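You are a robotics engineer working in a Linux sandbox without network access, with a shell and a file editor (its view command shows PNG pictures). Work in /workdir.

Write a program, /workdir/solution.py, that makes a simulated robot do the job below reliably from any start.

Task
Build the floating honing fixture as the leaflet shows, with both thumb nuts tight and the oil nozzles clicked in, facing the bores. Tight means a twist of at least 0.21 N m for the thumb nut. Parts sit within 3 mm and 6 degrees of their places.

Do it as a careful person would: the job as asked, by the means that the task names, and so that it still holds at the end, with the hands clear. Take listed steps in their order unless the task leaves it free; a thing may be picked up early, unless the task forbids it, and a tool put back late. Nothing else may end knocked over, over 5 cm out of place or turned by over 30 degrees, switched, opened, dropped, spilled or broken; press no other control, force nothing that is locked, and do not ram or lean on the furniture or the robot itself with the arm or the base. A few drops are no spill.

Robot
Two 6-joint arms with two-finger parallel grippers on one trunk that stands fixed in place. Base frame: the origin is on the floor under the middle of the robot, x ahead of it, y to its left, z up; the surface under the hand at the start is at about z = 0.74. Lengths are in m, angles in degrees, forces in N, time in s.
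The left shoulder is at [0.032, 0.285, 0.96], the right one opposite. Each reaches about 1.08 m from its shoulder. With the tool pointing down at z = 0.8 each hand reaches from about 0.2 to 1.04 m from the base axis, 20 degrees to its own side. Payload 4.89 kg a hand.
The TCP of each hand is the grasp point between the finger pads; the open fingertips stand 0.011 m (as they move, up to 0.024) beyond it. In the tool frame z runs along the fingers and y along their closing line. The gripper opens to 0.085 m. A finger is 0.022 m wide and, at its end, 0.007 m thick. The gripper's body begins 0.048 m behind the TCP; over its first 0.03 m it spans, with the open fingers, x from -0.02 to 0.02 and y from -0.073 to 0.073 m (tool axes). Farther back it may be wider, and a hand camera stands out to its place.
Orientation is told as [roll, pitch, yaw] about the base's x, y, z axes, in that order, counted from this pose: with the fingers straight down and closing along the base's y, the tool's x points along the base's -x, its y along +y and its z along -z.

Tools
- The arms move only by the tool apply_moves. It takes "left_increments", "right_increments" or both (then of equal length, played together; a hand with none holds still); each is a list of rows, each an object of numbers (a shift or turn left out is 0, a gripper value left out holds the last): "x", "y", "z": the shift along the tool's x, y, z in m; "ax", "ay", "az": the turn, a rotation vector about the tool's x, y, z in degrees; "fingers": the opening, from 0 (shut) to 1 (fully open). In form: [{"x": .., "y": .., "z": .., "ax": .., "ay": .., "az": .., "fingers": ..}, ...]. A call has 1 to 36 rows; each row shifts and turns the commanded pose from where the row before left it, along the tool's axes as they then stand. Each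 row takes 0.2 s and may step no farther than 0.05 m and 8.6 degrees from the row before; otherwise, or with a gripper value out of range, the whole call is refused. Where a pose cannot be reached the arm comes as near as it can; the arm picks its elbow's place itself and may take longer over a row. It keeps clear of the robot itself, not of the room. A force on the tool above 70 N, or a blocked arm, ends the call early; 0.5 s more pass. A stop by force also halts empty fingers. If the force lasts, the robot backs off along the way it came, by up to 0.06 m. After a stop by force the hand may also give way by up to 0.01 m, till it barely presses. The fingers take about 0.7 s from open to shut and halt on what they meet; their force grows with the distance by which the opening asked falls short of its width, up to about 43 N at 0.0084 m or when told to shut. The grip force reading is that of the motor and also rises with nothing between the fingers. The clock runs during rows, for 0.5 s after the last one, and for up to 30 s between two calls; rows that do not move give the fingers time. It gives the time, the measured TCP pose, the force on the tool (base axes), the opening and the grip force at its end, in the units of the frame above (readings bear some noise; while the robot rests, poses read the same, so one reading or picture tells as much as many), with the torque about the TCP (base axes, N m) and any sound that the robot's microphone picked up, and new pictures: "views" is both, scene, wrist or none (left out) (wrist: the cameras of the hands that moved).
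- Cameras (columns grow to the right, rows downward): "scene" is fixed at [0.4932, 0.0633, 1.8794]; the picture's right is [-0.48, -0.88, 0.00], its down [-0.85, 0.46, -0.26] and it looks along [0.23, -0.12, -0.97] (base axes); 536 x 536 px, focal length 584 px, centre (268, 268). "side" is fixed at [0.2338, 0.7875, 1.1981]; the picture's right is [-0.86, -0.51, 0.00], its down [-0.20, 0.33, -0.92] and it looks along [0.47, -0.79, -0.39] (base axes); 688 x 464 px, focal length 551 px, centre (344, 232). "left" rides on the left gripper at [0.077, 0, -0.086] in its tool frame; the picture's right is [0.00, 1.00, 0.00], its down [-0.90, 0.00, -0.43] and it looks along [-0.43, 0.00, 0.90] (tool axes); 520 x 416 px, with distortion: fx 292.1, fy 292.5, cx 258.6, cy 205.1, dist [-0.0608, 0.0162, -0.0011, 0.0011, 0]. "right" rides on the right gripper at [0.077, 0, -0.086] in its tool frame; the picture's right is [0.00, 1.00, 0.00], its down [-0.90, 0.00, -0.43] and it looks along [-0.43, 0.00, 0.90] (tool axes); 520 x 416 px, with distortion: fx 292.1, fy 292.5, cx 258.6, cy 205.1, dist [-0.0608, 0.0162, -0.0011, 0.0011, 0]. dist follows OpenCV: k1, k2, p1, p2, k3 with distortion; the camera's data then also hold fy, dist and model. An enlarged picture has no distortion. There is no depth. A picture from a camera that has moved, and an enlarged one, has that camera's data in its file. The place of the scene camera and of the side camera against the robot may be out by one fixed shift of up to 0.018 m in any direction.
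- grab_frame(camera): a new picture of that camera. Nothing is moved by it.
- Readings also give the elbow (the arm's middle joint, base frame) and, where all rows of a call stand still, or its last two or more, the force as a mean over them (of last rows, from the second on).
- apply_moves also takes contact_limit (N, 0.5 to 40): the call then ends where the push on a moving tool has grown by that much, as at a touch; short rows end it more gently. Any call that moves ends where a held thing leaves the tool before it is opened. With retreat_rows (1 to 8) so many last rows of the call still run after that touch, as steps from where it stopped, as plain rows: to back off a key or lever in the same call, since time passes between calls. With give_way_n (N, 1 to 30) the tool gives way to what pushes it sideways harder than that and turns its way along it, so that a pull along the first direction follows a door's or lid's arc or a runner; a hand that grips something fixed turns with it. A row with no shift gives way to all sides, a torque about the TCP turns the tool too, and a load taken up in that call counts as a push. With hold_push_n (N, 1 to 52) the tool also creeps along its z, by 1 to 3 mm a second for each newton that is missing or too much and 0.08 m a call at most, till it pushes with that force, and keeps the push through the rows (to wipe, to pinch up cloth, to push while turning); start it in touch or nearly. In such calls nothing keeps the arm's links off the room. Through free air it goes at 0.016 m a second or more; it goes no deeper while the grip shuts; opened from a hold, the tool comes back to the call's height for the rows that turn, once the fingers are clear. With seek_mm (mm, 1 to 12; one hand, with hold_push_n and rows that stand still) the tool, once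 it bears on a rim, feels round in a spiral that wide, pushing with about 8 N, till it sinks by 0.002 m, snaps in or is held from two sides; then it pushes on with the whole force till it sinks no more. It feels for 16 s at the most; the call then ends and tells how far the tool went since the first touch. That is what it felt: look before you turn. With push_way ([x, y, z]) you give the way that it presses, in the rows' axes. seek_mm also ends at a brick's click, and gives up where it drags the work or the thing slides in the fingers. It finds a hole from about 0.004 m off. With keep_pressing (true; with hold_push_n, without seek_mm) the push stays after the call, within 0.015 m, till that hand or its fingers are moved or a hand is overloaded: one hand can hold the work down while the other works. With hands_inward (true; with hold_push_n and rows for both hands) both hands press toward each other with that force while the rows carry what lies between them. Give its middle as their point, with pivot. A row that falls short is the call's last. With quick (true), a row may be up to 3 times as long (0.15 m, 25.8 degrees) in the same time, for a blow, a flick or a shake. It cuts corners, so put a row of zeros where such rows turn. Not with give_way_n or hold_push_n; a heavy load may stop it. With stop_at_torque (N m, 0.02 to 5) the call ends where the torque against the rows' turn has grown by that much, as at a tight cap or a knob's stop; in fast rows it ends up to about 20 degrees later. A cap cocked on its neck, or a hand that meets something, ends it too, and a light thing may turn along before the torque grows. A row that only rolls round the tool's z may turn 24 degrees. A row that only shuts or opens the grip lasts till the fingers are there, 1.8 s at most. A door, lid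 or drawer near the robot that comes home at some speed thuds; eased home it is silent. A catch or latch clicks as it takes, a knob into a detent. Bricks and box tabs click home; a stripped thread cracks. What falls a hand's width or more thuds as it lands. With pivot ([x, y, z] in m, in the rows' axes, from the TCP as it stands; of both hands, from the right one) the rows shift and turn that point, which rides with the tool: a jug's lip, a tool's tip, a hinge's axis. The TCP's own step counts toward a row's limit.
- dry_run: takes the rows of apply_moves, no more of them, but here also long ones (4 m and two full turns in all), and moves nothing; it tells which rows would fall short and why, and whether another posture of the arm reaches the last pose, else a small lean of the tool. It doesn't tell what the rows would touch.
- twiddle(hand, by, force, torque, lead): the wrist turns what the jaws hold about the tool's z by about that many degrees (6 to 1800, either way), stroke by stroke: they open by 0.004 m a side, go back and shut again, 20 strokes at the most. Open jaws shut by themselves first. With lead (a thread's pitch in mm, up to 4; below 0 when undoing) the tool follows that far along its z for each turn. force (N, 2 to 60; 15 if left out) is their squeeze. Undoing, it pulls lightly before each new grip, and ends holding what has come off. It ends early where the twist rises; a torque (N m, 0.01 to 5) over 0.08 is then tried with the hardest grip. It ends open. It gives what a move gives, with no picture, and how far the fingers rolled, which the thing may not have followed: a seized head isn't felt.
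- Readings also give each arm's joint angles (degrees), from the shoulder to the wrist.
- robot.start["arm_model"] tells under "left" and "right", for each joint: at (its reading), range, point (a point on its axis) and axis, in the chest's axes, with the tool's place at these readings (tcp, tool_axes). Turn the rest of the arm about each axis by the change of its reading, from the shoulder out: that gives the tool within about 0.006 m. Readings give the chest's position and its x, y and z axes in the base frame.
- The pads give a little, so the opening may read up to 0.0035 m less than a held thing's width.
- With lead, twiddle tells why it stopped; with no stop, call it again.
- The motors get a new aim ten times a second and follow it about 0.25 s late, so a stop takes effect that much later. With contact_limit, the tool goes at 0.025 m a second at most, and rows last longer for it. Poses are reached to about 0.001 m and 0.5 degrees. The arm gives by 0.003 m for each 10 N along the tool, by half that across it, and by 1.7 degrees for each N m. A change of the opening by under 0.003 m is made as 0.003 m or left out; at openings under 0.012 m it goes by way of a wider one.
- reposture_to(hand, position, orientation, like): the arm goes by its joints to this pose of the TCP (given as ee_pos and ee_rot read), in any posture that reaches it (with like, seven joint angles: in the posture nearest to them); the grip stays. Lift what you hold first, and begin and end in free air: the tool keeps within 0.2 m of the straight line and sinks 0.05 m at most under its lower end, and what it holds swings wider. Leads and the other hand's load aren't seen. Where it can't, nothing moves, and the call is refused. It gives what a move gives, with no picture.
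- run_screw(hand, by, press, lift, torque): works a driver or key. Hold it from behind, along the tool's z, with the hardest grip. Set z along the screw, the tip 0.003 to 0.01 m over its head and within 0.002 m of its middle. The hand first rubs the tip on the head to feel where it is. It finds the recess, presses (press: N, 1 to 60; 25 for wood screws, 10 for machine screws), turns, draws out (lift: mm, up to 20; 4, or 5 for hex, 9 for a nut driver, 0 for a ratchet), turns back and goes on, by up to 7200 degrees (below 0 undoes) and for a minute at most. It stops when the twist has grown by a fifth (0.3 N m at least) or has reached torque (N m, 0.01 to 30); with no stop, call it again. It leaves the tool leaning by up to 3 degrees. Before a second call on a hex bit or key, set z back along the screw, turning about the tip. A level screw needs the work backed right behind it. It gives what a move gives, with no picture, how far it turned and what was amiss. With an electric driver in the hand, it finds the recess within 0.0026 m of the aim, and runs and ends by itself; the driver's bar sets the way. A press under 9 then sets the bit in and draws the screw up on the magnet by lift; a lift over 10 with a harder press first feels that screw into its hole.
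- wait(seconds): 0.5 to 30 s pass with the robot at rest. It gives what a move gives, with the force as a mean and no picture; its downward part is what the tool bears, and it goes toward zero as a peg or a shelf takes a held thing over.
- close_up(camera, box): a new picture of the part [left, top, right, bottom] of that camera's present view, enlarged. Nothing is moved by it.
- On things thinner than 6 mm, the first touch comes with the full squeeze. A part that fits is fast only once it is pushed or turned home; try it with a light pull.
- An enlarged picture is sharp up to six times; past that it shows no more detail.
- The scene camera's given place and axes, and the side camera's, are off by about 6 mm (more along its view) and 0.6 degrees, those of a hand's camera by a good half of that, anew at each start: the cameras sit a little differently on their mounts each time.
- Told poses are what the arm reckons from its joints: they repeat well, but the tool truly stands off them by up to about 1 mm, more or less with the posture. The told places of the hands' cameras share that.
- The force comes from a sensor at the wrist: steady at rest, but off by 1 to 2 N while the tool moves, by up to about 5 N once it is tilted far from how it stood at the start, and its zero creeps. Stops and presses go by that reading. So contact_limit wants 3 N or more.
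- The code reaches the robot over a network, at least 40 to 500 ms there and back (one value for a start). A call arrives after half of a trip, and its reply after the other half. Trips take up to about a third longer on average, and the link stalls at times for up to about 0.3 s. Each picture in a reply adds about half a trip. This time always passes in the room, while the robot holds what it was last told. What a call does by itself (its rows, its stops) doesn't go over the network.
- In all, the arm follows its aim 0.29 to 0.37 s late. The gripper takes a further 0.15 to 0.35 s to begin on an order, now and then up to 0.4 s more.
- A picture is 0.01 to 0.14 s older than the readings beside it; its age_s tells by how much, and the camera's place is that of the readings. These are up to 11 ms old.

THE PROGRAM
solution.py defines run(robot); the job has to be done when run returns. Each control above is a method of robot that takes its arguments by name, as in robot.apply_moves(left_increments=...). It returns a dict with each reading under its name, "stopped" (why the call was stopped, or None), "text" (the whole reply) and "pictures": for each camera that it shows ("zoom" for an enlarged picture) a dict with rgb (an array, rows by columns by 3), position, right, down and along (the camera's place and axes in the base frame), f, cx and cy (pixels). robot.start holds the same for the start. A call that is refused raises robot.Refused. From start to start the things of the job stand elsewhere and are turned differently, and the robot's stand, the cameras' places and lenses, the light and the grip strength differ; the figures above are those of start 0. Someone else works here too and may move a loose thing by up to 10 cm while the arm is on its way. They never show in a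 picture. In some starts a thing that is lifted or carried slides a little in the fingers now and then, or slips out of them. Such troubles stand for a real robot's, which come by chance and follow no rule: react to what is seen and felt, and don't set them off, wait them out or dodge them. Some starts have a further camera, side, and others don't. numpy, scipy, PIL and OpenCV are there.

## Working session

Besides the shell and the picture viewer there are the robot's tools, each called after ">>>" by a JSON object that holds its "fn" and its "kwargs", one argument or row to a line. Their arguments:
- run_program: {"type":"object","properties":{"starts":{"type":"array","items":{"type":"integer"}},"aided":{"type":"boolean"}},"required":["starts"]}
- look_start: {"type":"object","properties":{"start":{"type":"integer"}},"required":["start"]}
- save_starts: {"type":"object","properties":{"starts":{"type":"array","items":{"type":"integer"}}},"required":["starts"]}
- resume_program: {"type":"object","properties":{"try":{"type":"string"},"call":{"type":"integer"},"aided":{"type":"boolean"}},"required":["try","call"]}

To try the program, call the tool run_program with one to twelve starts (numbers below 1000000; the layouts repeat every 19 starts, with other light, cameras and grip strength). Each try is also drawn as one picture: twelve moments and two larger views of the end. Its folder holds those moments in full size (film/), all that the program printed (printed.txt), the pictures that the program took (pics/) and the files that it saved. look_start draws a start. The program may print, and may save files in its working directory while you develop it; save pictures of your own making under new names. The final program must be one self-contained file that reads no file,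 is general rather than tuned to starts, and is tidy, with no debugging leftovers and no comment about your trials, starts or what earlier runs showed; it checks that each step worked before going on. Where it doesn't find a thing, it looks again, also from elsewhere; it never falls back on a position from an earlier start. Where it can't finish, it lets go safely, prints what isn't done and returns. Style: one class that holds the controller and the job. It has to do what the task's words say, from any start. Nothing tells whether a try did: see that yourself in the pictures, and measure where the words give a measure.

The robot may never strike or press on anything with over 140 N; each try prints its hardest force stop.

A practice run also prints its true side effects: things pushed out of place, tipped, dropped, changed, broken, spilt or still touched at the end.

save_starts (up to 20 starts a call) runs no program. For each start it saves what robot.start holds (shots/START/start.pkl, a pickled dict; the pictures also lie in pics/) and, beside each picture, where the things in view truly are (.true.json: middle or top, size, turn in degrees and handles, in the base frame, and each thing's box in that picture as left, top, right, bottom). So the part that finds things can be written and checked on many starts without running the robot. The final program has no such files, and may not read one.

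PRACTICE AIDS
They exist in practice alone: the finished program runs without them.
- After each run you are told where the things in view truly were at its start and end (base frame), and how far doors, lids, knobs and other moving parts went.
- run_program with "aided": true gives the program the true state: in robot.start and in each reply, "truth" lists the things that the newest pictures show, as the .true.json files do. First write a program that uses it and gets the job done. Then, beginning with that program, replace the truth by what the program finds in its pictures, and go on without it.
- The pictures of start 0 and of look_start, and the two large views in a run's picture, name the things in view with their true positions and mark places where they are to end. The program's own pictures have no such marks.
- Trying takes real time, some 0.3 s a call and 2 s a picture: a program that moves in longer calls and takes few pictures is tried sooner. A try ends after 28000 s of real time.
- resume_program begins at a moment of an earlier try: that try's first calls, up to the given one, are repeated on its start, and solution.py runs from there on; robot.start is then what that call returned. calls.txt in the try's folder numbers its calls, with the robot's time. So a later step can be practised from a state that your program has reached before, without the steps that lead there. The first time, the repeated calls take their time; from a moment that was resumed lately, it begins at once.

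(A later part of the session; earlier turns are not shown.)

View /workdir/v/a.png

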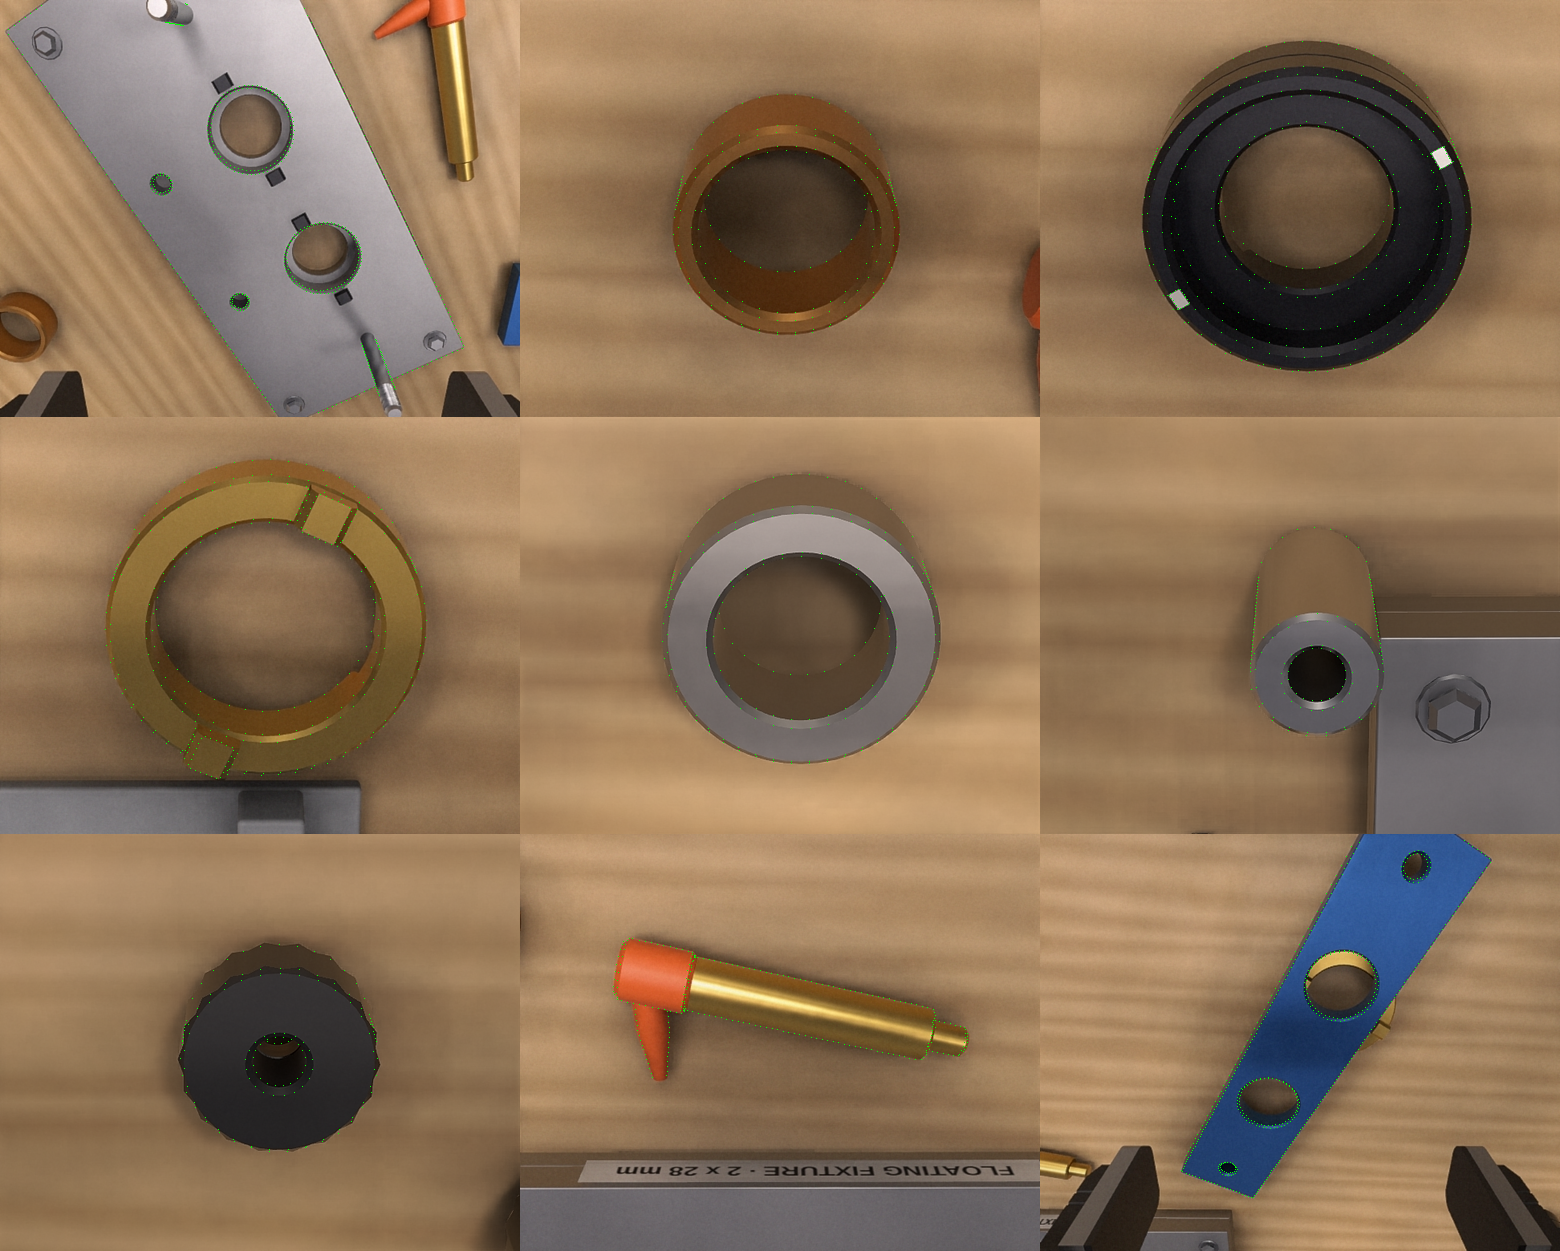

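```bash
cd /workdir && ls && cat src/1_geometry.py src/2_shapes.py
```

```text
C10.npy
__pycache__
build.sh
devlib.py
dv.py
geo.py
main.py
mont.py
pics
runs
shots
showlog.py
solution.py
src
start0
t1.py
t2.py
t3.py
t4.py
t5.py
v
"""Builds the floating honing fixture that the leaflet shows.

Parts are found by their colours and located by fitting their outlines to camera pictures. Grips
are chosen by a search that knows the reach of the arms and the shape of the hands.
Lengths are in millimetres, angles in degrees; a pose is a 4 x 4 matrix in the base frame.
"""
from itertools import product
from types import SimpleNamespace as Record

import cv2
import numpy as np
from scipy.spatial.transform import Rotation

# ---------------------------------------------------------------------------------------------
# Poses and solids
# ---------------------------------------------------------------------------------------------

X, Y, Z = np.eye(3)


def frame(at=(0, 0, 0), turn=(0, 0, 0)):
    """The pose at a point, turned by a rotation vector."""
    pose = np.eye(4)
    pose[:3, :3] = cv2.Rodrigues(np.radians(np.array(turn, float)))[0]
    pose[:3, 3] = at
    return pose


def spin(axis, angle):
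    return frame(turn=np.multiply(axis, angle))


def inverse(pose):
    result = np.eye(4)
    result[:3, :3] = pose[:3, :3].T
    result[:3, 3] = -pose[:3, 3] @ pose[:3, :3]
    return result


def carry(pose, points):
    return np.asarray(points, float) @ pose[:3, :3].T + pose[:3, 3]


def shifted(pose, by):
    return frame(by) @ pose


def turned_about(pose, turn, pivot):
    return frame(pivot, turn) @ shifted(pose, -np.asarray(pivot))


def turn_of(pose):
    return Rotation.from_matrix(pose[:3, :3]).as_rotvec(degrees=True)


def norm(vectors):
    return np.linalg.norm(vectors, axis=-1)


def unit(vectors):
    return np.asarray(vectors, float) / np.maximum(norm(vectors), 1e-9)[..., None]


def angle_between(a, b):
    return np.degrees(np.arctan2(norm(np.cross(a, b)), np.dot(a, b)))


def swing(a, b):
    """The shortest turn that takes direction a to direction b."""
    return unit(np.cross(a, b)) * angle_between(a, b)


def wrapped(angle, period=360.0):
    return (angle + period / 2) % period - period / 2


def heading(direction):
    return np.degrees(np.arctan2(direction[1], direction[0]))


def spread(reach, step):
    """Evenly spaced values from -reach to reach, zero among them."""
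    count = int(reach / step)
    return np.arange(-count, count + 1) * float(step)


def grid(xs, ys, zs=(0.0,)):
    return np.stack(np.meshgrid(xs, ys, zs, indexing="ij"), -1).reshape(-1, 3).astype(float)


def box(low, high, pose=np.eye(4)):
    return pose, np.array(low, float), np.array(high, float)


def tube(inner, outer, bottom, top, pose=np.eye(4)):
    """A solid round the z axis of its pose; its bounds are (radius, height)."""
    return pose, np.array([inner or -outer, bottom], float), np.array([outer, top], float)


def along(start, end):
    """The pose at start whose z axis points to end, and the length between them."""
    way = np.subtract(end, start)
    return frame(start, swing(Z, way + 1e-6 * Y)), norm(way)


def rod(start, end, radius):
    pose, length = along(start, end)
    return tube(0, radius, 0, length, pose)


def placed(solids, pose):
    return [(pose @ own, low, high) for own, low, high in solids]


def distance(solids, points):
    """Signed distance of each point from the nearest of the solids."""
    nearest = np.full(len(points), 1e3)
    for pose, low, high in solids:
        local = (points - pose[:3, 3]) @ pose[:3, :3]
        if len(low) == 2:
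            local = np.column_stack([np.hypot(local[:, 0], local[:, 1]), local[:, 2]])
        beyond = np.maximum(low - local, local - high).T
        outside = np.sqrt((np.maximum(beyond, 0) ** 2).sum(0))
        nearest = np.minimum(nearest, outside + np.minimum(np.maximum.reduce(beyond), 0))
    return nearest


def shell(solids, gap):
    """Points on the surfaces of the solids, about gap apart."""
    clouds = []
    for pose, low, high in solids:
        if len(low) == 2:
            low = np.maximum(low, [0, -np.inf])
        ticks = [np.linspace(a, b, int(np.ceil((b - a) / gap)) + 1) for a, b in zip(low, high)]
        nodes = np.stack(np.meshgrid(*ticks), -1).reshape(-1, len(low))
        nodes = nodes[((nodes == low) | (nodes == high)).any(1)]
        if len(low) == 2:
            nodes = np.vstack([r * spokes(1 + int(6.3 * r / gap)) + z * Z for r, z in nodes])
        clouds.append(carry(pose, nodes))
    return np.vstack(clouds)


def spokes(count):
    angles = (np.arange(count) + 0.5) * 2 * np.pi / count
    return np.column_stack([np.cos(angles), np.sin(angles), np.zeros(count)])


# ---------------------------------------------------------------------------------------------
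# What the things look like
#
# edges: rows of (point, tangent, normal of one face, normal of the other face)
# rods: (start, end, radius at start, radius at end), seen by their two outlines
# skin: rows of (point, normal, colour)
# ---------------------------------------------------------------------------------------------

WOOD, GREY, BLUE, ORANGE, BRONZE, BRASS, OTHER = range(7)


def rows_of(*columns):
    return np.hstack(np.broadcast_arrays(*[np.atleast_2d(column) for column in columns])).astype(float)


def tinted(points, normals, colour):
    return np.column_stack([rows_of(points, normals), np.full(len(points), colour)])


def circles(profile, centre=(0, 0, 0), gap=3.0):
    """Edges at the inner corners of a (radius, height) profile that runs up the outside first."""
    faces = unit(np.diff(profile, axis=0))
    edges = []
    for (radius, height), before, after in zip(profile[1:-1], faces, faces[1:]):
        out = spokes(max(20, int(6.3 * radius / gap)))
        edges.append(rows_of(radius * out + height * Z + centre, np.cross(Z, out),
                             before[1] * out - before[0] * Z, after[1] * out - after[0] * Z))
    return np.vstack(edges)


def line(start, end, normal, other_normal, gap=3.0):
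    way = np.subtract(end, start)
    count = max(3, int(norm(way) / gap))
    return rows_of(start + (np.arange(count)[:, None] + 0.5) / count * way, unit(way), normal, other_normal)


def rectangle(x0, x1, y0, y1, height, gap=3.0):
    corners = np.array([(x0, y0, height), (x1, y0, height), (x1, y1, height), (x0, y1, height)], float)
    return np.vstack([line(a, b, Z, unit(np.cross(b - a, Z)), gap)
                      for a, b in zip(corners, np.roll(corners, -1, 0))])


def countersink(x, y, height, radius, chamfer):
    profile = [(radius + 5, height), (radius + chamfer, height), (radius, height - chamfer), (radius, height - 5)]
    return circles(profile, (x, y, 0), 2.0)


def surround(edges, gap):
    """Skin that asks for bare table just outside a rectangle."""
    return tinted((edges[:, :3] + gap * edges[:, 9:])[::3], Z, WOOD)


def shape_of(edges, skin, solids, rods=(), gap=3.0, **more):
    cloud = shell(solids, gap)
    middle = (cloud.min(0) + cloud.max(0)) / 2
    return Record(edges=np.vstack(edges), skin=np.vstack(skin), solids=solids, rods=rods, cloud=cloud,
                  middle=middle, extent=norm(cloud - middle).max(), **more)


def lathe_skin(profile, colour):
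    skin = []
    for a, b in zip(np.array(profile, float), np.array(profile[1:], float)):
        length, face, out = norm(b - a), unit(b - a), spokes(24)
        if length >= 2:
            for share in (np.arange(np.ceil(length / 6)) + 0.5) / np.ceil(length / 6):
                radius, height = a + share * (b - a)
                skin.append(tinted(radius * out + height * Z, face[1] * out - face[0] * Z, colour))
    return np.vstack(skin)


def lathe_part(profile, colour, solids, edges=(), marks=None, **more):
    closed = profile + profile[:2]
    walls = [((0, 0, a[1]), (0, 0, b[1]), a[0], b[0]) for a, b in zip(profile, profile[1:])
             if a[0] == b[0] and b[1] > a[1]]
    radius, height = np.max(profile, axis=0)
    if marks is not None:
        edges = [marks, *edges]
    return shape_of([circles(closed), *edges], [lathe_skin(closed[:-1], colour)], solids, walls,
                    colour=colour, radius=radius, height=height, marks=marks, **more)


def washer(inner, outer, height, inner_chamfer, outer_chamfer):
    i, o = inner_chamfer, outer_chamfer
    return [(outer - o, 0), (outer, o), (outer, height - o), (outer - o, height),
            (inner + i, height), (inner, height - i), (inner, i), (inner + i, 0)]


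def plain_part(inner, outer, height, colour, **more):
    return lathe_part(washer(inner, outer, height, 1.1, 0.8), colour, [tube(inner, outer, 0, height)], **more)


def ring_shape():
    """The tabs lie along x, the slots under the ring along y."""
    tabs = [rectangle(a, b, -3, 3, 16, 1.0) for a, b in ((19.7, 26.4), (-26.4, -19.7))]
    flanks = [line((s * 20.3, t * 4, height), (s * 26, t * 4, height), t * Y, normal, 1.0)
              for s in (-1, 1) for t in (-1, 1) for height, normal in ((15, unit(t * Y + Z)), (12, t * Y))]
    solids = [tube(19.1, 27, 0, 12), box((19.5, -4, 12), (26.5, 4, 16)), box((-26.5, -4, 12), (-19.5, 4, 16))]
    return lathe_part(washer(19.1, 27, 12, 1.0, 0.9), BRASS, solids, marks=np.vstack(tabs + flanks))


def nest_shape():
    """The white marks, and the slots under them, lie along x."""
    profile = [(26.1, 0), (27, 0.9), (27, 17.1), (26.1, 18), (23.6, 18), (22.3, 16.7), (22.3, 10),
               (16, 10), (15, 9), (15, 0)]
    marks = [rectangle(a, b, -1.6, 1.6, 18, 0.5) for a, b in ((23.6, 25.8), (-25.8, -23.6))]
    return lathe_part(profile, GREY, [tube(15, 27, 0, 10), tube(22.3, 27, 8, 18)], marks=np.vstack(marks))


def nut_shape():
    profile = [(8.4, 0), (9, 0.6), (9, 6), (15.2, 6), (15.8, 6.7), (15.8, 19.3), (15.2, 20),
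               (5.4, 20), (4.2, 18.8), (4.2, 0)]
    return lathe_part(profile, GREY, [tube(4.2, 9, 0, 8), tube(4.2, 16, 6, 20)])


def nozzle_shape():
    """It stands on the tip of its pin, with the spout along x."""
    stem = [(0, 0), (3, 0), (4, 1), (4, 10), (6.4, 10), (7, 10.6), (7, 74)]
    head = [(7, 74), (7.4, 74), (8, 74.6), (8, 91), (7, 92), (0, 92)]
    root, bend, tip = np.array([(8.5, 0, 83), (16, 0, 81.2), (30.5, 0, 77.6)])
    rods = [((0, 0, 1), (0, 0, 10), 4, 4), ((0, 0, 11), (0, 0, 74), 7, 7), ((0, 0, 75), (0, 0, 91), 8, 8),
            (root, bend, 4.2, 4.2), (bend, tip, 4.2, 1.8)]
    spout = root + np.linspace(0.05, 0.85, 16)[:, None] * (tip - root)
    skin = [lathe_skin(stem, BRASS), lathe_skin(head, ORANGE)]
    skin += [tinted(spout + 2.5 * side, side, ORANGE) for side in (Y, -Y, Z)]
    solids = [tube(0, 4, 0, 12), tube(0, 7, 10, 76), tube(0, 8, 74, 92), rod(root, bend, 4.2), rod(bend, tip, 2.6)]
    return shape_of([circles(stem + head[1:], gap=2.0)], skin, solids, rods, 2.0, colour=ORANGE, marks=None)


def bridge_shape():
    """It lies along y, like the base plate."""
    outline = rectangle(-23.6, 23.6, -107.6, 107.6, 12, 2.0)
    holes = [countersink(0, s * y, 12, r, 1.0) for y, r in ((BORE_Y, 15.5), (STUD_Y, 4.5)) for s in (-1, 1)]
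    foot = rectangle(-24, 24, -108, 108, 0.4, 4.0)
    foot[:, 6:9] = foot[:, 9:]
    face = np.vstack([grid((-20, 20), spread(104, 8), (12,)), grid(spread(14, 7), (-72, -10, 0, 10, 72), (12,))])
    return shape_of([outline, foot, *holes], [tinted(face, Z, BLUE)], [box((-24, -108, 0), (24, 108, 12))],
                    colour=BLUE, height=12, marks=None)


def plate_shape():
    """The origin lies on the top face between the bores; x points to the nozzle holes."""
    outline = rectangle(-45, 70, -125, 125, 0)
    edges, rods, solids = [outline], [], [box((-45, -125, -PLATE_HEIGHT), (70, 125, 0))]
    for s in (-1, 1):
        edges += [countersink(0, s * BORE_Y, 0, 18.7, 1.3), countersink(NOZZLE_X, s * BORE_Y, 0, 4.3, 1.0)]
        rods.append(((0, s * STUD_Y, 3), (0, s * STUD_Y, 50), 4, 4))
        solids.append(tube(0, 4, 0, STUD_HEIGHT, frame((0, s * STUD_Y, 0))))
        solids += [tube(0, 6, 0, 5, frame((x, s * 113, 0))) for x in (-33, 58)]
        solids += [box((-4, -3, 0), (4, 3, 4), frame((0, s * BORE_Y + key, 0))) for key in (-24, 24)]
    skin = [tinted(grid((-36, 30, 62), spread(105, 15)), Z, GREY), surround(outline, 22)]
    return shape_of(edges, skin, solids, rods, 4.0)


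def rest_shape():
    outline = rectangle(-25, 25, -85, 85, 3)
    bars = [(s * 68 - 6, s * 68 + 6) for s in (-1, 1)]
    solids = [box((-25, -85, 0), (25, 85, 3))] + [box((-25, a, 0), (25, b, 16)) for a, b in bars]
    skin = [tinted(grid((-16, 0, 16), spread(72, 12), (3,)), Z, GREY), surround(outline, 14)]
    return shape_of([outline] + [rectangle(-25, 25, a, b, 16) for a, b in bars], skin, solids, gap=4.0)


def holder_shape():
    outline = rectangle(-15, 15, -45, 45, 15)
    edges = [outline, rectangle(-12, 12, 45, 67, 3), rectangle(-12, 12, -67, -45, 3)]
    solids = [box((-15, -45, 0), (15, 45, 15)), box((-12, -67, 0), (12, 67, 3))]
    solids += [tube(0, 5, 0, 7, frame((0, s * 56, 0))) for s in (-1, 1)]
    skin = [tinted(grid((-8, 8), spread(60, 10), (9,)), Z, GREY), surround(rectangle(-15, 15, -67, 67, 3), 14)]
    return shape_of(edges, skin, solids, gap=4.0)


def leaflet_shape():
    """The board leans back from its lower edge, which lies along y."""
    lean = frame((0, 0, 2), -60 * Y)
    outline = rectangle(0, 297, -210, 210, 0, 8.0)
    edges = np.hstack([carry(lean, outline[:, :3])] + [outline[:, i:i + 3] @ lean[:3, :3].T for i in (3, 6, 9)])
    margin = carry(lean, np.vstack([grid((8,), spread(200, 20)), grid(range(20, 200, 20), (-202, 202))]))
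    outside = np.vstack([grid((-14,), spread(200, 20)), grid((0, 15), (-235, 235))])
    skin = [tinted(margin, lean[:3, 2], GREY), tinted(outside, Z, WOOD)]
    solids = [box((0, -210, -4), (297, 210, 0), lean), box((10, -190, 0), (150, 190, 3))]
    return shape_of([edges], skin, solids, gap=10.0)


PLATE_HEIGHT, STUD_HEIGHT = 18.0, 66.0
BORE_Y, STUD_Y, NOZZLE_X = 37.0, 92.0, 50.0

SHAPES = {
    "guide sleeve": plain_part(14.2, 18.3, 19, BRONZE),
    "float ring": ring_shape(),
    "nest": nest_shape(),
    "bushing": plain_part(14.0, 22, 20, GREY),
    "spacer": plain_part(4.3, 10, 43, GREY),
    "bridge": bridge_shape(),
    "thumb nut": nut_shape(),
    "nozzle": nozzle_shape(),
    "plate": plate_shape(),
    "rest": rest_shape(),
    "holder": holder_shape(),
    "leaflet": leaflet_shape(),
}
```

```bash
cd /workdir && cat src/3_vision.py && cat dv.py t5.py t3.py build.sh
```

```text
# ---------------------------------------------------------------------------------------------
# Pictures
# ---------------------------------------------------------------------------------------------


def told_pose(picture):
    pose = frame(1000 * np.asarray(picture["position"]))
    axes = np.column_stack([picture["right"], picture["down"], picture["along"]])
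    pose[:3, :3] = Rotation.from_matrix(axes).as_matrix()
    return pose


def chroma_of(rgb):
    """Log ratios red to green and green to blue: they change little with shade and exposure."""
    logs = np.log(cv2.GaussianBlur(rgb.astype(np.float32), (0, 0), 0.8) + 4)
    return np.dstack([logs[..., 0] - logs[..., 1], logs[..., 1] - logs[..., 2]])


def wood_chroma(rgb):
    """The commonest warm chroma in a picture that shows much of the bench."""
    values = chroma_of(rgb)[rgb.max(2) < 250]
    values = values[values[:, 1] > np.percentile(values[:, 1], 90) - 0.1]
    return np.median(values, axis=0)


def colours_of(rgb, wood):
    red, yellow = np.moveaxis(chroma_of(rgb) - wood, 2, 0)
    glare = rgb[..., 1] > 235
    tests = [(red < -0.33) & (yellow < -0.36),
             (red > 0.3) & (red > 0.85 * yellow),
             (red > 0.07) & (yellow > 0.14) & (red > 0.2 * yellow + 0.02),
             (yellow > 0.14) | (yellow - red > 0.19) | (glare & (yellow - red > 0.06)),
             red + yellow < -0.24,
             (abs(red) < 0.12) & (abs(yellow) < 0.16)]
    return np.select(tests, [BLUE, ORANGE, BRONZE, BRASS, GREY, WOOD], OTHER).astype(np.uint8)


def view_of(picture, pose, wood, blockers=()):
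    """A distortion-free picture, made ready for measuring. blockers are solids that hide things."""
    logs = np.log(cv2.GaussianBlur(picture["rgb"].astype(np.float32), (0, 0), 0.6) + 12)
    mix = np.array([[0.33, 1.6, 0], [0.34, -1.6, 1.2], [0.33, 0, -1.2]], np.float32)
    return Record(pose=pose, f=picture["f"], centre=np.array([picture["cx"], picture["cy"]]) - 0.5,
                  tone=logs @ mix, colours=colours_of(picture["rgb"], wood), blockers=list(blockers), grains={})


def project(view, points):
    local = carry(inverse(view.pose), points)
    return view.centre + view.f * local[..., :2] / np.maximum(local[..., 2:], 1.0)


def in_picture(view, pixels, margin=1):
    height, width = view.colours.shape
    return ((pixels >= margin) & (pixels < (width - 1 - margin, height - 1 - margin))).all(-1)


def pixel_values(image, pixels, fill):
    column, row = np.moveaxis(np.rint(pixels).astype(int), -1, 0)
    inside = (column >= 0) & (row >= 0) & (column < image.shape[1]) & (row < image.shape[0])
    values = image[row * inside, column * inside]
    values[~inside] = fill
    return values


def pixel_size(view, point):
    return max(carry(inverse(view.pose), point)[2], 1.0) / view.f


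def unhidden(points, eye, solids):
    """Which of the points are seen from the eye, past the solids."""
    ways, lengths = unit(eye - points), np.minimum(norm(eye - points) - 25, 200)
    gone, seen = np.full(len(points), 1.0), np.ones(len(points), bool)
    for _ in range(24):
        open_rays = np.flatnonzero(seen & (gone < lengths))
        if not len(open_rays):
            break
        gaps = distance(solids, points[open_rays] + gone[open_rays, None] * ways[open_rays])
        seen[open_rays] = gaps > -0.6
        gone[open_rays] += np.maximum(gaps, 0) + 1.2
    return seen


def facing_edges(shape, pose, eye):
    """Points and tangents, in the base frame, of the edges and outlines that face the eye."""
    eye = carry(inverse(pose), eye)
    sight = unit(eye - shape.edges[:, :3])
    facing = np.maximum((sight * shape.edges[:, 6:9]).sum(1), (sight * shape.edges[:, 9:]).sum(1)) > 0.05
    edges = [shape.edges[facing]]
    for start, end, first, last in shape.rods:
        axis = unit(np.subtract(end, start))
        across = eye - start - np.dot(eye - start, axis) * axis
        if norm(across) > 1.3 * max(first, last):
            cosine = max(first, last) / norm(across)
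            for side in (-1, 1):
                out = cosine * unit(across) + side * np.sqrt(1 - cosine ** 2) * np.cross(axis, unit(across))
                edges.append(line(start + first * out, end + last * out, out, out, 1.5))
    edges = np.vstack(edges)
    return carry(pose, edges[:, :3]), edges[:, 3:6] @ pose[:3, :3].T


def facing_skin(shape, pose, eye):
    """Skin points that show their own colour, and not the mirrored table, with these colours."""
    points, normals = carry(pose, shape.skin[:, :3]), shape.skin[:, 3:6] @ pose[:3, :3].T
    sight = unit(eye - points)
    cosine = (sight * normals).sum(1)
    shown = (cosine > 0.3) & (2 * cosine * normals[:, 2] - sight[:, 2] > -0.2)
    return points[shown], shape.skin[shown, 6]


def picture_normals(view, points, tangents):
    ways = unit(project(view, points + 0.1 * tangents) - project(view, points))
    return np.column_stack([-ways[:, 1], ways[:, 0]])


def grain_of(view, pixels):
    """Edge directions, as doubled angles, of the picture shrunk by about that many pixels."""
    level = max(0, round(2 * np.log2(pixels)))
    if level not in view.grains:
        scale = 2 ** (-level / 2)
        small = cv2.resize(view.tone, None, fx=scale, fy=scale, interpolation=cv2.INTER_AREA)
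        du, dv = (cv2.Sobel(small, cv2.CV_32F, *order, scale=1 / 8) for order in ((1, 0), (0, 1)))
        uu, uv, vv = (du * du).sum(2), (du * dv).sum(2), (dv * dv).sum(2)
        doubled = np.dstack([uu - vv, 2 * uv]) / (uu + vv + 0.08 ** 2)[..., None]
        view.grains[level] = cv2.GaussianBlur(doubled, (0, 0), 0.6), scale
    return view.grains[level]


def scan(shape, pose, shifts, view, blur):
    """How well the shape matches the picture at each shift of the pose, to within about blur."""
    eye = view.pose[:3, 3]
    centred = shifted(pose, shifts.mean(0))
    shifts = (shifts - shifts.mean(0))[:, None]
    points, tangents = (part[::1 + len(part) // 200] for part in facing_edges(shape, centred, eye))
    skin, colours = (part[::1 + len(part) // 100] for part in facing_skin(shape, centred, eye))
    if not len(points) or not len(skin):
        return np.zeros(len(shifts))
    nu, nv = picture_normals(view, points, tangents).T
    grain, scale = grain_of(view, blur / pixel_size(view, centred[:3, 3]))
    seen = pixel_values(grain, (project(view, points + shifts) + 0.5) * scale - 0.5, 0)
    lined_up = (seen[..., 0] * (nu * nu - nv * nv) + seen[..., 1] * 2 * nu * nv).mean(1)
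    coloured = (pixel_values(view.colours, project(view, skin + shifts), OTHER) == colours).mean(1)
    return np.maximum(lined_up, 0) * (0.15 + 0.85 * coloured)


def visible_edges(shape, pose, view):
    points, tangents = facing_edges(shape, pose, view.pose[:3, 3])
    keep = in_picture(view, project(view, points), 3)
    keep[keep] = unhidden(points[keep], view.pose[:3, 3], placed(shape.solids, pose) + view.blockers)
    return carry(inverse(pose), points[keep]), tangents[keep] @ pose[:3, :3]


def edge_offsets(view, points, tangents, width):
    """For each model point: its picture normal, the pixels along it to the edges within about
    width pixels, and how much to trust that."""
    normals = picture_normals(view, points, tangents)
    step = max(0.5, width / 3)
    ticks = spread(2.5 * width + 3 * step, step)
    taps = (project(view, points)[:, None] + ticks[:, None] * normals[:, None]).astype(np.float32)
    sideways = (normals[:, None, ::-1] * (1, -1)).astype(np.float32)
    tone = sum(cv2.remap(view.tone, taps + k * sideways, None, cv2.INTER_LINEAR, borderMode=cv2.BORDER_REPLICATE)
               for k in (-1.5, 0, 1.5)) / 3
    slope = norm(tone[:, 2:] - tone[:, :-2]) / min(2 * step, 2.5)
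    before, peak, after = slope[:, :-2], slope[:, 1:-1], slope[:, 2:]
    is_peak = (peak > before) & (peak >= after)
    places = ticks[2:-2] + step * is_peak * (after - before) / np.maximum(4 * peak - 2 * before - 2 * after, 1e-6)
    weights = is_peak * peak ** 2 / (peak ** 2 + 0.06 ** 2) * np.exp(-0.5 * (places / width) ** 2)
    total = weights.sum(1)
    return normals, (weights * places).sum(1) / (total + 1e-9), total / (total + 0.25)


def fit(shape, pose, views, slack, blur=1.5, axes=None, mount_slack=None):
    """Moves the pose till the shape's edges lie on those in the views.

    slack tells how far it may be off, along and about the axes (its own if left out). With
    mount_slack, one common error of the views' cameras is fitted as well, and taken out of them.
    """
    axes = (pose if axes is None else axes)[:3, :3]
    stiffness = 1 / np.concatenate([slack, mount_slack or [1e-4] * 6]) ** 2
    start, pivot, cameras = pose, carry(pose, shape.middle), [view.pose for view in views]
    finest = [max(0.9 * pixel_size(view, pivot), 0.15) for view in views]
    change = np.zeros(12)
    for stage, width in enumerate(np.geomspace(blur, min(*finest, blur), 6)):
        if stage % 3 == 0:
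            models = [visible_edges(shape, pose, view) for view in views]
        for _ in range(3):
            matrix, pull = np.diag(stiffness), -stiffness * change
            for view, (points, tangents), fine in zip(views, models, finest):
                if len(points):
                    points, tangents = carry(pose, points), tangents @ pose[:3, :3].T
                    pixels = max(width, fine) / pixel_size(view, pivot)
                    normals, offsets, trust = edge_offsets(view, points, tangents, pixels)
                    local = carry(inverse(view.pose), points)
                    depth = local[:, 2:]
                    sight = np.hstack([normals, -(normals * local[:, :2]).sum(1)[:, None] / depth]) * view.f / depth
                    push = sight @ view.pose[:3, :3].T @ axes
                    arm = (points - carry(pose, shape.middle)) @ axes
                    rates = np.hstack([push, np.radians(np.cross(arm, push)),
                                       -sight, -np.radians(np.cross(local, sight))])
                    weighted = rates.T * trust / (2 * pixels) ** 2
                    matrix += weighted @ rates
                    pull += 1.4 * weighted @ offsets
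            change += np.linalg.solve(matrix, pull)
            pose = shifted(turned_about(start, axes @ change[3:6], pivot), axes @ change[:3])
            if mount_slack:
                for view, camera in zip(views, cameras):
                    view.pose = camera @ frame(change[6:9], change[9:])
    return Record(pose=pose, mount=frame(change[6:9], change[9:]), **judge(shape, pose, views))


def judge(shape, pose, views):
    """The shares of the visible edges and skin that the views bear out, and of the edges in sight."""
    trusts, matches, facing = [[0.0]], [[False]], 1
    for view in views:
        eye = view.pose[:3, 3]
        points, tangents = visible_edges(shape, pose, view)
        facing += len(facing_edges(shape, pose, eye)[0])
        if len(points):
            width = max(0.7, 0.2 / pixel_size(view, pose[:3, 3]))
            trusts.append(edge_offsets(view, carry(pose, points), tangents @ pose[:3, :3].T, width)[2])
        skin, colours = facing_skin(shape, pose, eye)
        keep = in_picture(view, project(view, skin)) & unhidden(skin, eye, placed(shape.solids, pose) + view.blockers)
        matches.append(pixel_values(view.colours, project(view, skin[keep]), OTHER) == colours[keep])
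    trusts = np.concatenate(trusts)
    support, colour = np.mean(trusts) / 0.8, np.mean(np.concatenate(matches))
    return dict(support=support, colour=colour, sight=len(trusts) / facing, merit=support * (0.3 + 0.7 * colour))


def locate(shape, poses, shifts, view, blur, slack, tries=2, axes=None):
    """Scans the poses at all shifts and fits the best few; gives the best fit."""
    scores = np.array([scan(shape, pose, shifts, view, blur) for pose in poses])
    fits = []
    for _ in range(tries):
        which, where = np.unravel_index(scores.argmax(), scores.shape)
        if fits and scores[which, where] < 0.6 * fits[0].scanned:
            break
        fits.append(fit(shape, shifted(poses[which], shifts[where]), [view], slack, blur, axes))
        fits[-1].scanned = scores[which, where]
        alike = [norm(turn_of(inverse(poses[which]) @ pose)) < 12 for pose in poses]
        scores[np.ix_(alike, norm(shifts - shifts[where]) < 2 * blur)] = -1
    return max(fits, key=lambda result: result.merit)


def turn_to_marks(shape, pose, view):
    """Turns a round part about its axis till its tabs or marks match; also gives how clearly."""
    marks = Record(edges=shape.marks, rods=(), solids=shape.solids)
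    width = max(0.8, 0.3 / pixel_size(view, pose[:3, 3]))
    angles, scores = np.arange(0, 180, 1.5), []
    for angle in angles:
        points, tangents = facing_edges(marks, pose @ spin(Z, angle), view.pose[:3, 3])
        trust = edge_offsets(view, points, tangents, width)[2]
        radial = abs((unit(points - pose[:3, 3] - shape.height * pose[:3, 2]) * tangents).sum(1)) > 0.7
        scores.append(np.mean(trust[radial]) * np.mean(trust))
    best = np.argmax(scores)
    rival = max(np.array(scores)[abs(wrapped(angles - angles[best], 180)) > 25])
    return pose @ spin(Z, angles[best]), scores[best] / (rival + 0.02)

from main import *
import pickle,time
from mont import mont
np.set_printoptions(precision=2,suppress=True,linewidth=200)
def draw(rgb,view,items,scale=1):
    im=cv2.resize(rgb[:,:,::-1].copy(),None,fx=scale,fy=scale,interpolation=cv2.INTER_CUBIC)
    for shape,pose in items:
        P,T=visible_edges(shape,pose,view)
        if len(P):
            for u in (project(view,carry(pose,P))+.5)*scale-.5:
                cv2.circle(im,(int(round(u[0])),int(round(u[1]))),0 if scale<2 else 1,(0,255,0),-1)
    return im
def show(r): return f"{r.pose[:3,3]} tilt {angle_between(r.pose[:3,2],Z):.1f} yaw {heading(r.pose[:3,0]):.1f} sup {r.support:.2f} col {r.colour:.2f} sight {r.sight:.2f}"
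from dv import *
L=pickle.load(open('runs/004_start10/log.pkl','rb'))
st=pickle.load(open('shots/10/start.pkl','rb'))
wood={c:wood_chroma(p['rgb']) for c,p in st['pictures'].items()}; print(wood)
V=[view_of(L[i],told_pose(L[i]),wood['left']) for i in (1,3,5,7,9,11)]
P=SHAPES['plate']
t=time.time()
for v in V: print(show(locate(P,[frame((810,0,758))],grid(spread(8,1),spread(8,1)),v,1.0,[5,5,.01,.01,.01,2])))
print(time.time()-t)
r=fit(P,frame((810,0,758)),V,[5,5,.01,.01,.01,2],2.5,mount_slack=[4,4,4,.6,.6,.6]); print(show(r),r.mount[:3,3],turn_of(r.mount)); M=r.mount
for v in V: print(show(fit(P,r.pose,[v],[5,5,3,.01,.01,2],1.0)))
ims=[draw(L[3]['rgb'],V[1],[(P,r.pose)])]
for n,ii,X0 in [('guide sleeve',(15,16),[694,-94,740]),('nest',(21,22),[788,326,740]),('float ring',(23,24),[896,327,740]),('bushing',(25,26),[752,-235,740]),('spacer',(27,28),[762,-135,740]),('thumb nut',(29,30),[892,-417,740]),('nozzle',(17,18),[720,40,747]),('bridge',(19,20),[638,171,753])]:
    S=SHAPES[n]
    for i in ii:
        t=time.time()
        v=view_of(L[i],told_pose(L[i])@(M if L[i]['cam']=='left' else np.eye(4)),wood[L[i]['cam']])
        poses=[frame(X0)];sl=[3,3,3,4,4,.01]
        if n=='nozzle': poses=[frame(X0,Z*a)@spin(X,90)@spin(Z,-10) for a in range(-30,10,3)]; sl=[3,3,3,5,5,10]
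        if n=='bridge': poses=[frame(X0,Z*62)@spin(X,7)]; sl=[3,3,3,5,5,5]
        r=locate(S,poses,grid(spread(8,1),spread(8,1)),v,1.0,sl); c=0
        if S.marks is not None:
            p,c=turn_to_marks(S,r.pose,v); r=fit(S,p,[v],[3,3,3,4,4,3],0.5)
        print(n,show(r),'%.1f'%c,'%.2fs'%(time.time()-t))
        if i==ii[0]: ims.append(draw(L[i]['rgb'],v,[(S,r.pose)]))
cv2.imwrite('v/a.png',mont(ims,3))
from geo import *
from mont import mont
import json,glob
def truth(s):
    T={}
    for f in glob.glob(f'shots/{s%19}/pics/*.true.json'):
        for t in json.load(open(f))['things']: T[(t['name'],tuple(t['centre']))]=t
    return list(T.values())
def mosaic(L):
    f=L[0]['f']; cx=max(p['cx'] for p in L); cy=max(p['cy'] for p in L)
    n=int(np.ceil(cx-min(p['cx'] for p in L)))+536
    M=np.zeros((n,n,3),np.uint8)
    for p in L:
        x=int(round(cx-p['cx'])); y=int(round(cy-p['cy'])); M[y:y+536,x:x+536]=p['rgb'][:n-y,:n-x]
    return dict(L[0],rgb=M,cx=cx,cy=cy)
if __name__=='__main__':
    I=[];J=[]
    for s in range(19,31):
        m=mosaic(pickle.load(open(f'runs/006_start{s}/log.pkl','rb')))
        im=rect(m,cam(m),np.eye(4),(0.35,1.3),(-0.7,0.7),0.001,z=0.756)
        I.append(cv2.resize(im,None,fx=.36,fy=.36,interpolation=cv2.INTER_AREA)[:,:,::-1])
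        l=np.log(cv2.GaussianBlur(im.astype(np.float32),(0,0),0.8)+4)
        a=l[...,0]-l[...,1]; b=l[...,1]-l[...,2]; v=l[...,1]
        c=(slice(300,750),slice(250,1150)); a0,b0,v0=np.median(a[c]),np.median(b[c]),np.median(v[c])
        if s in (19,21,25,28):
            J.append(np.clip(np.dstack([128+(b-b0)*250,128+(v-v0)*60,128+(a-a0)*400]),0,255).astype(np.uint8)[150:800,200:1200])
        print(s,np.round([a0,b0,v0],2),np.round(np.percentile(a[c]-a0,[10,90]),2),np.round(np.percentile(b[c]-b0,[10,90]),2),np.round(np.percentile(v[c]-v0,[10,90]),2))
    cv2.imwrite('v/a.png',mont(I,3)); cv2.imwrite('v/b.png',mont(J,2,0.8))
#!/bin/bash
cd /workdir; cat src/[0-9]*.py > main.py; cp main.py solution.py
for f in "$@"; do cat $f >> solution.py; done
```

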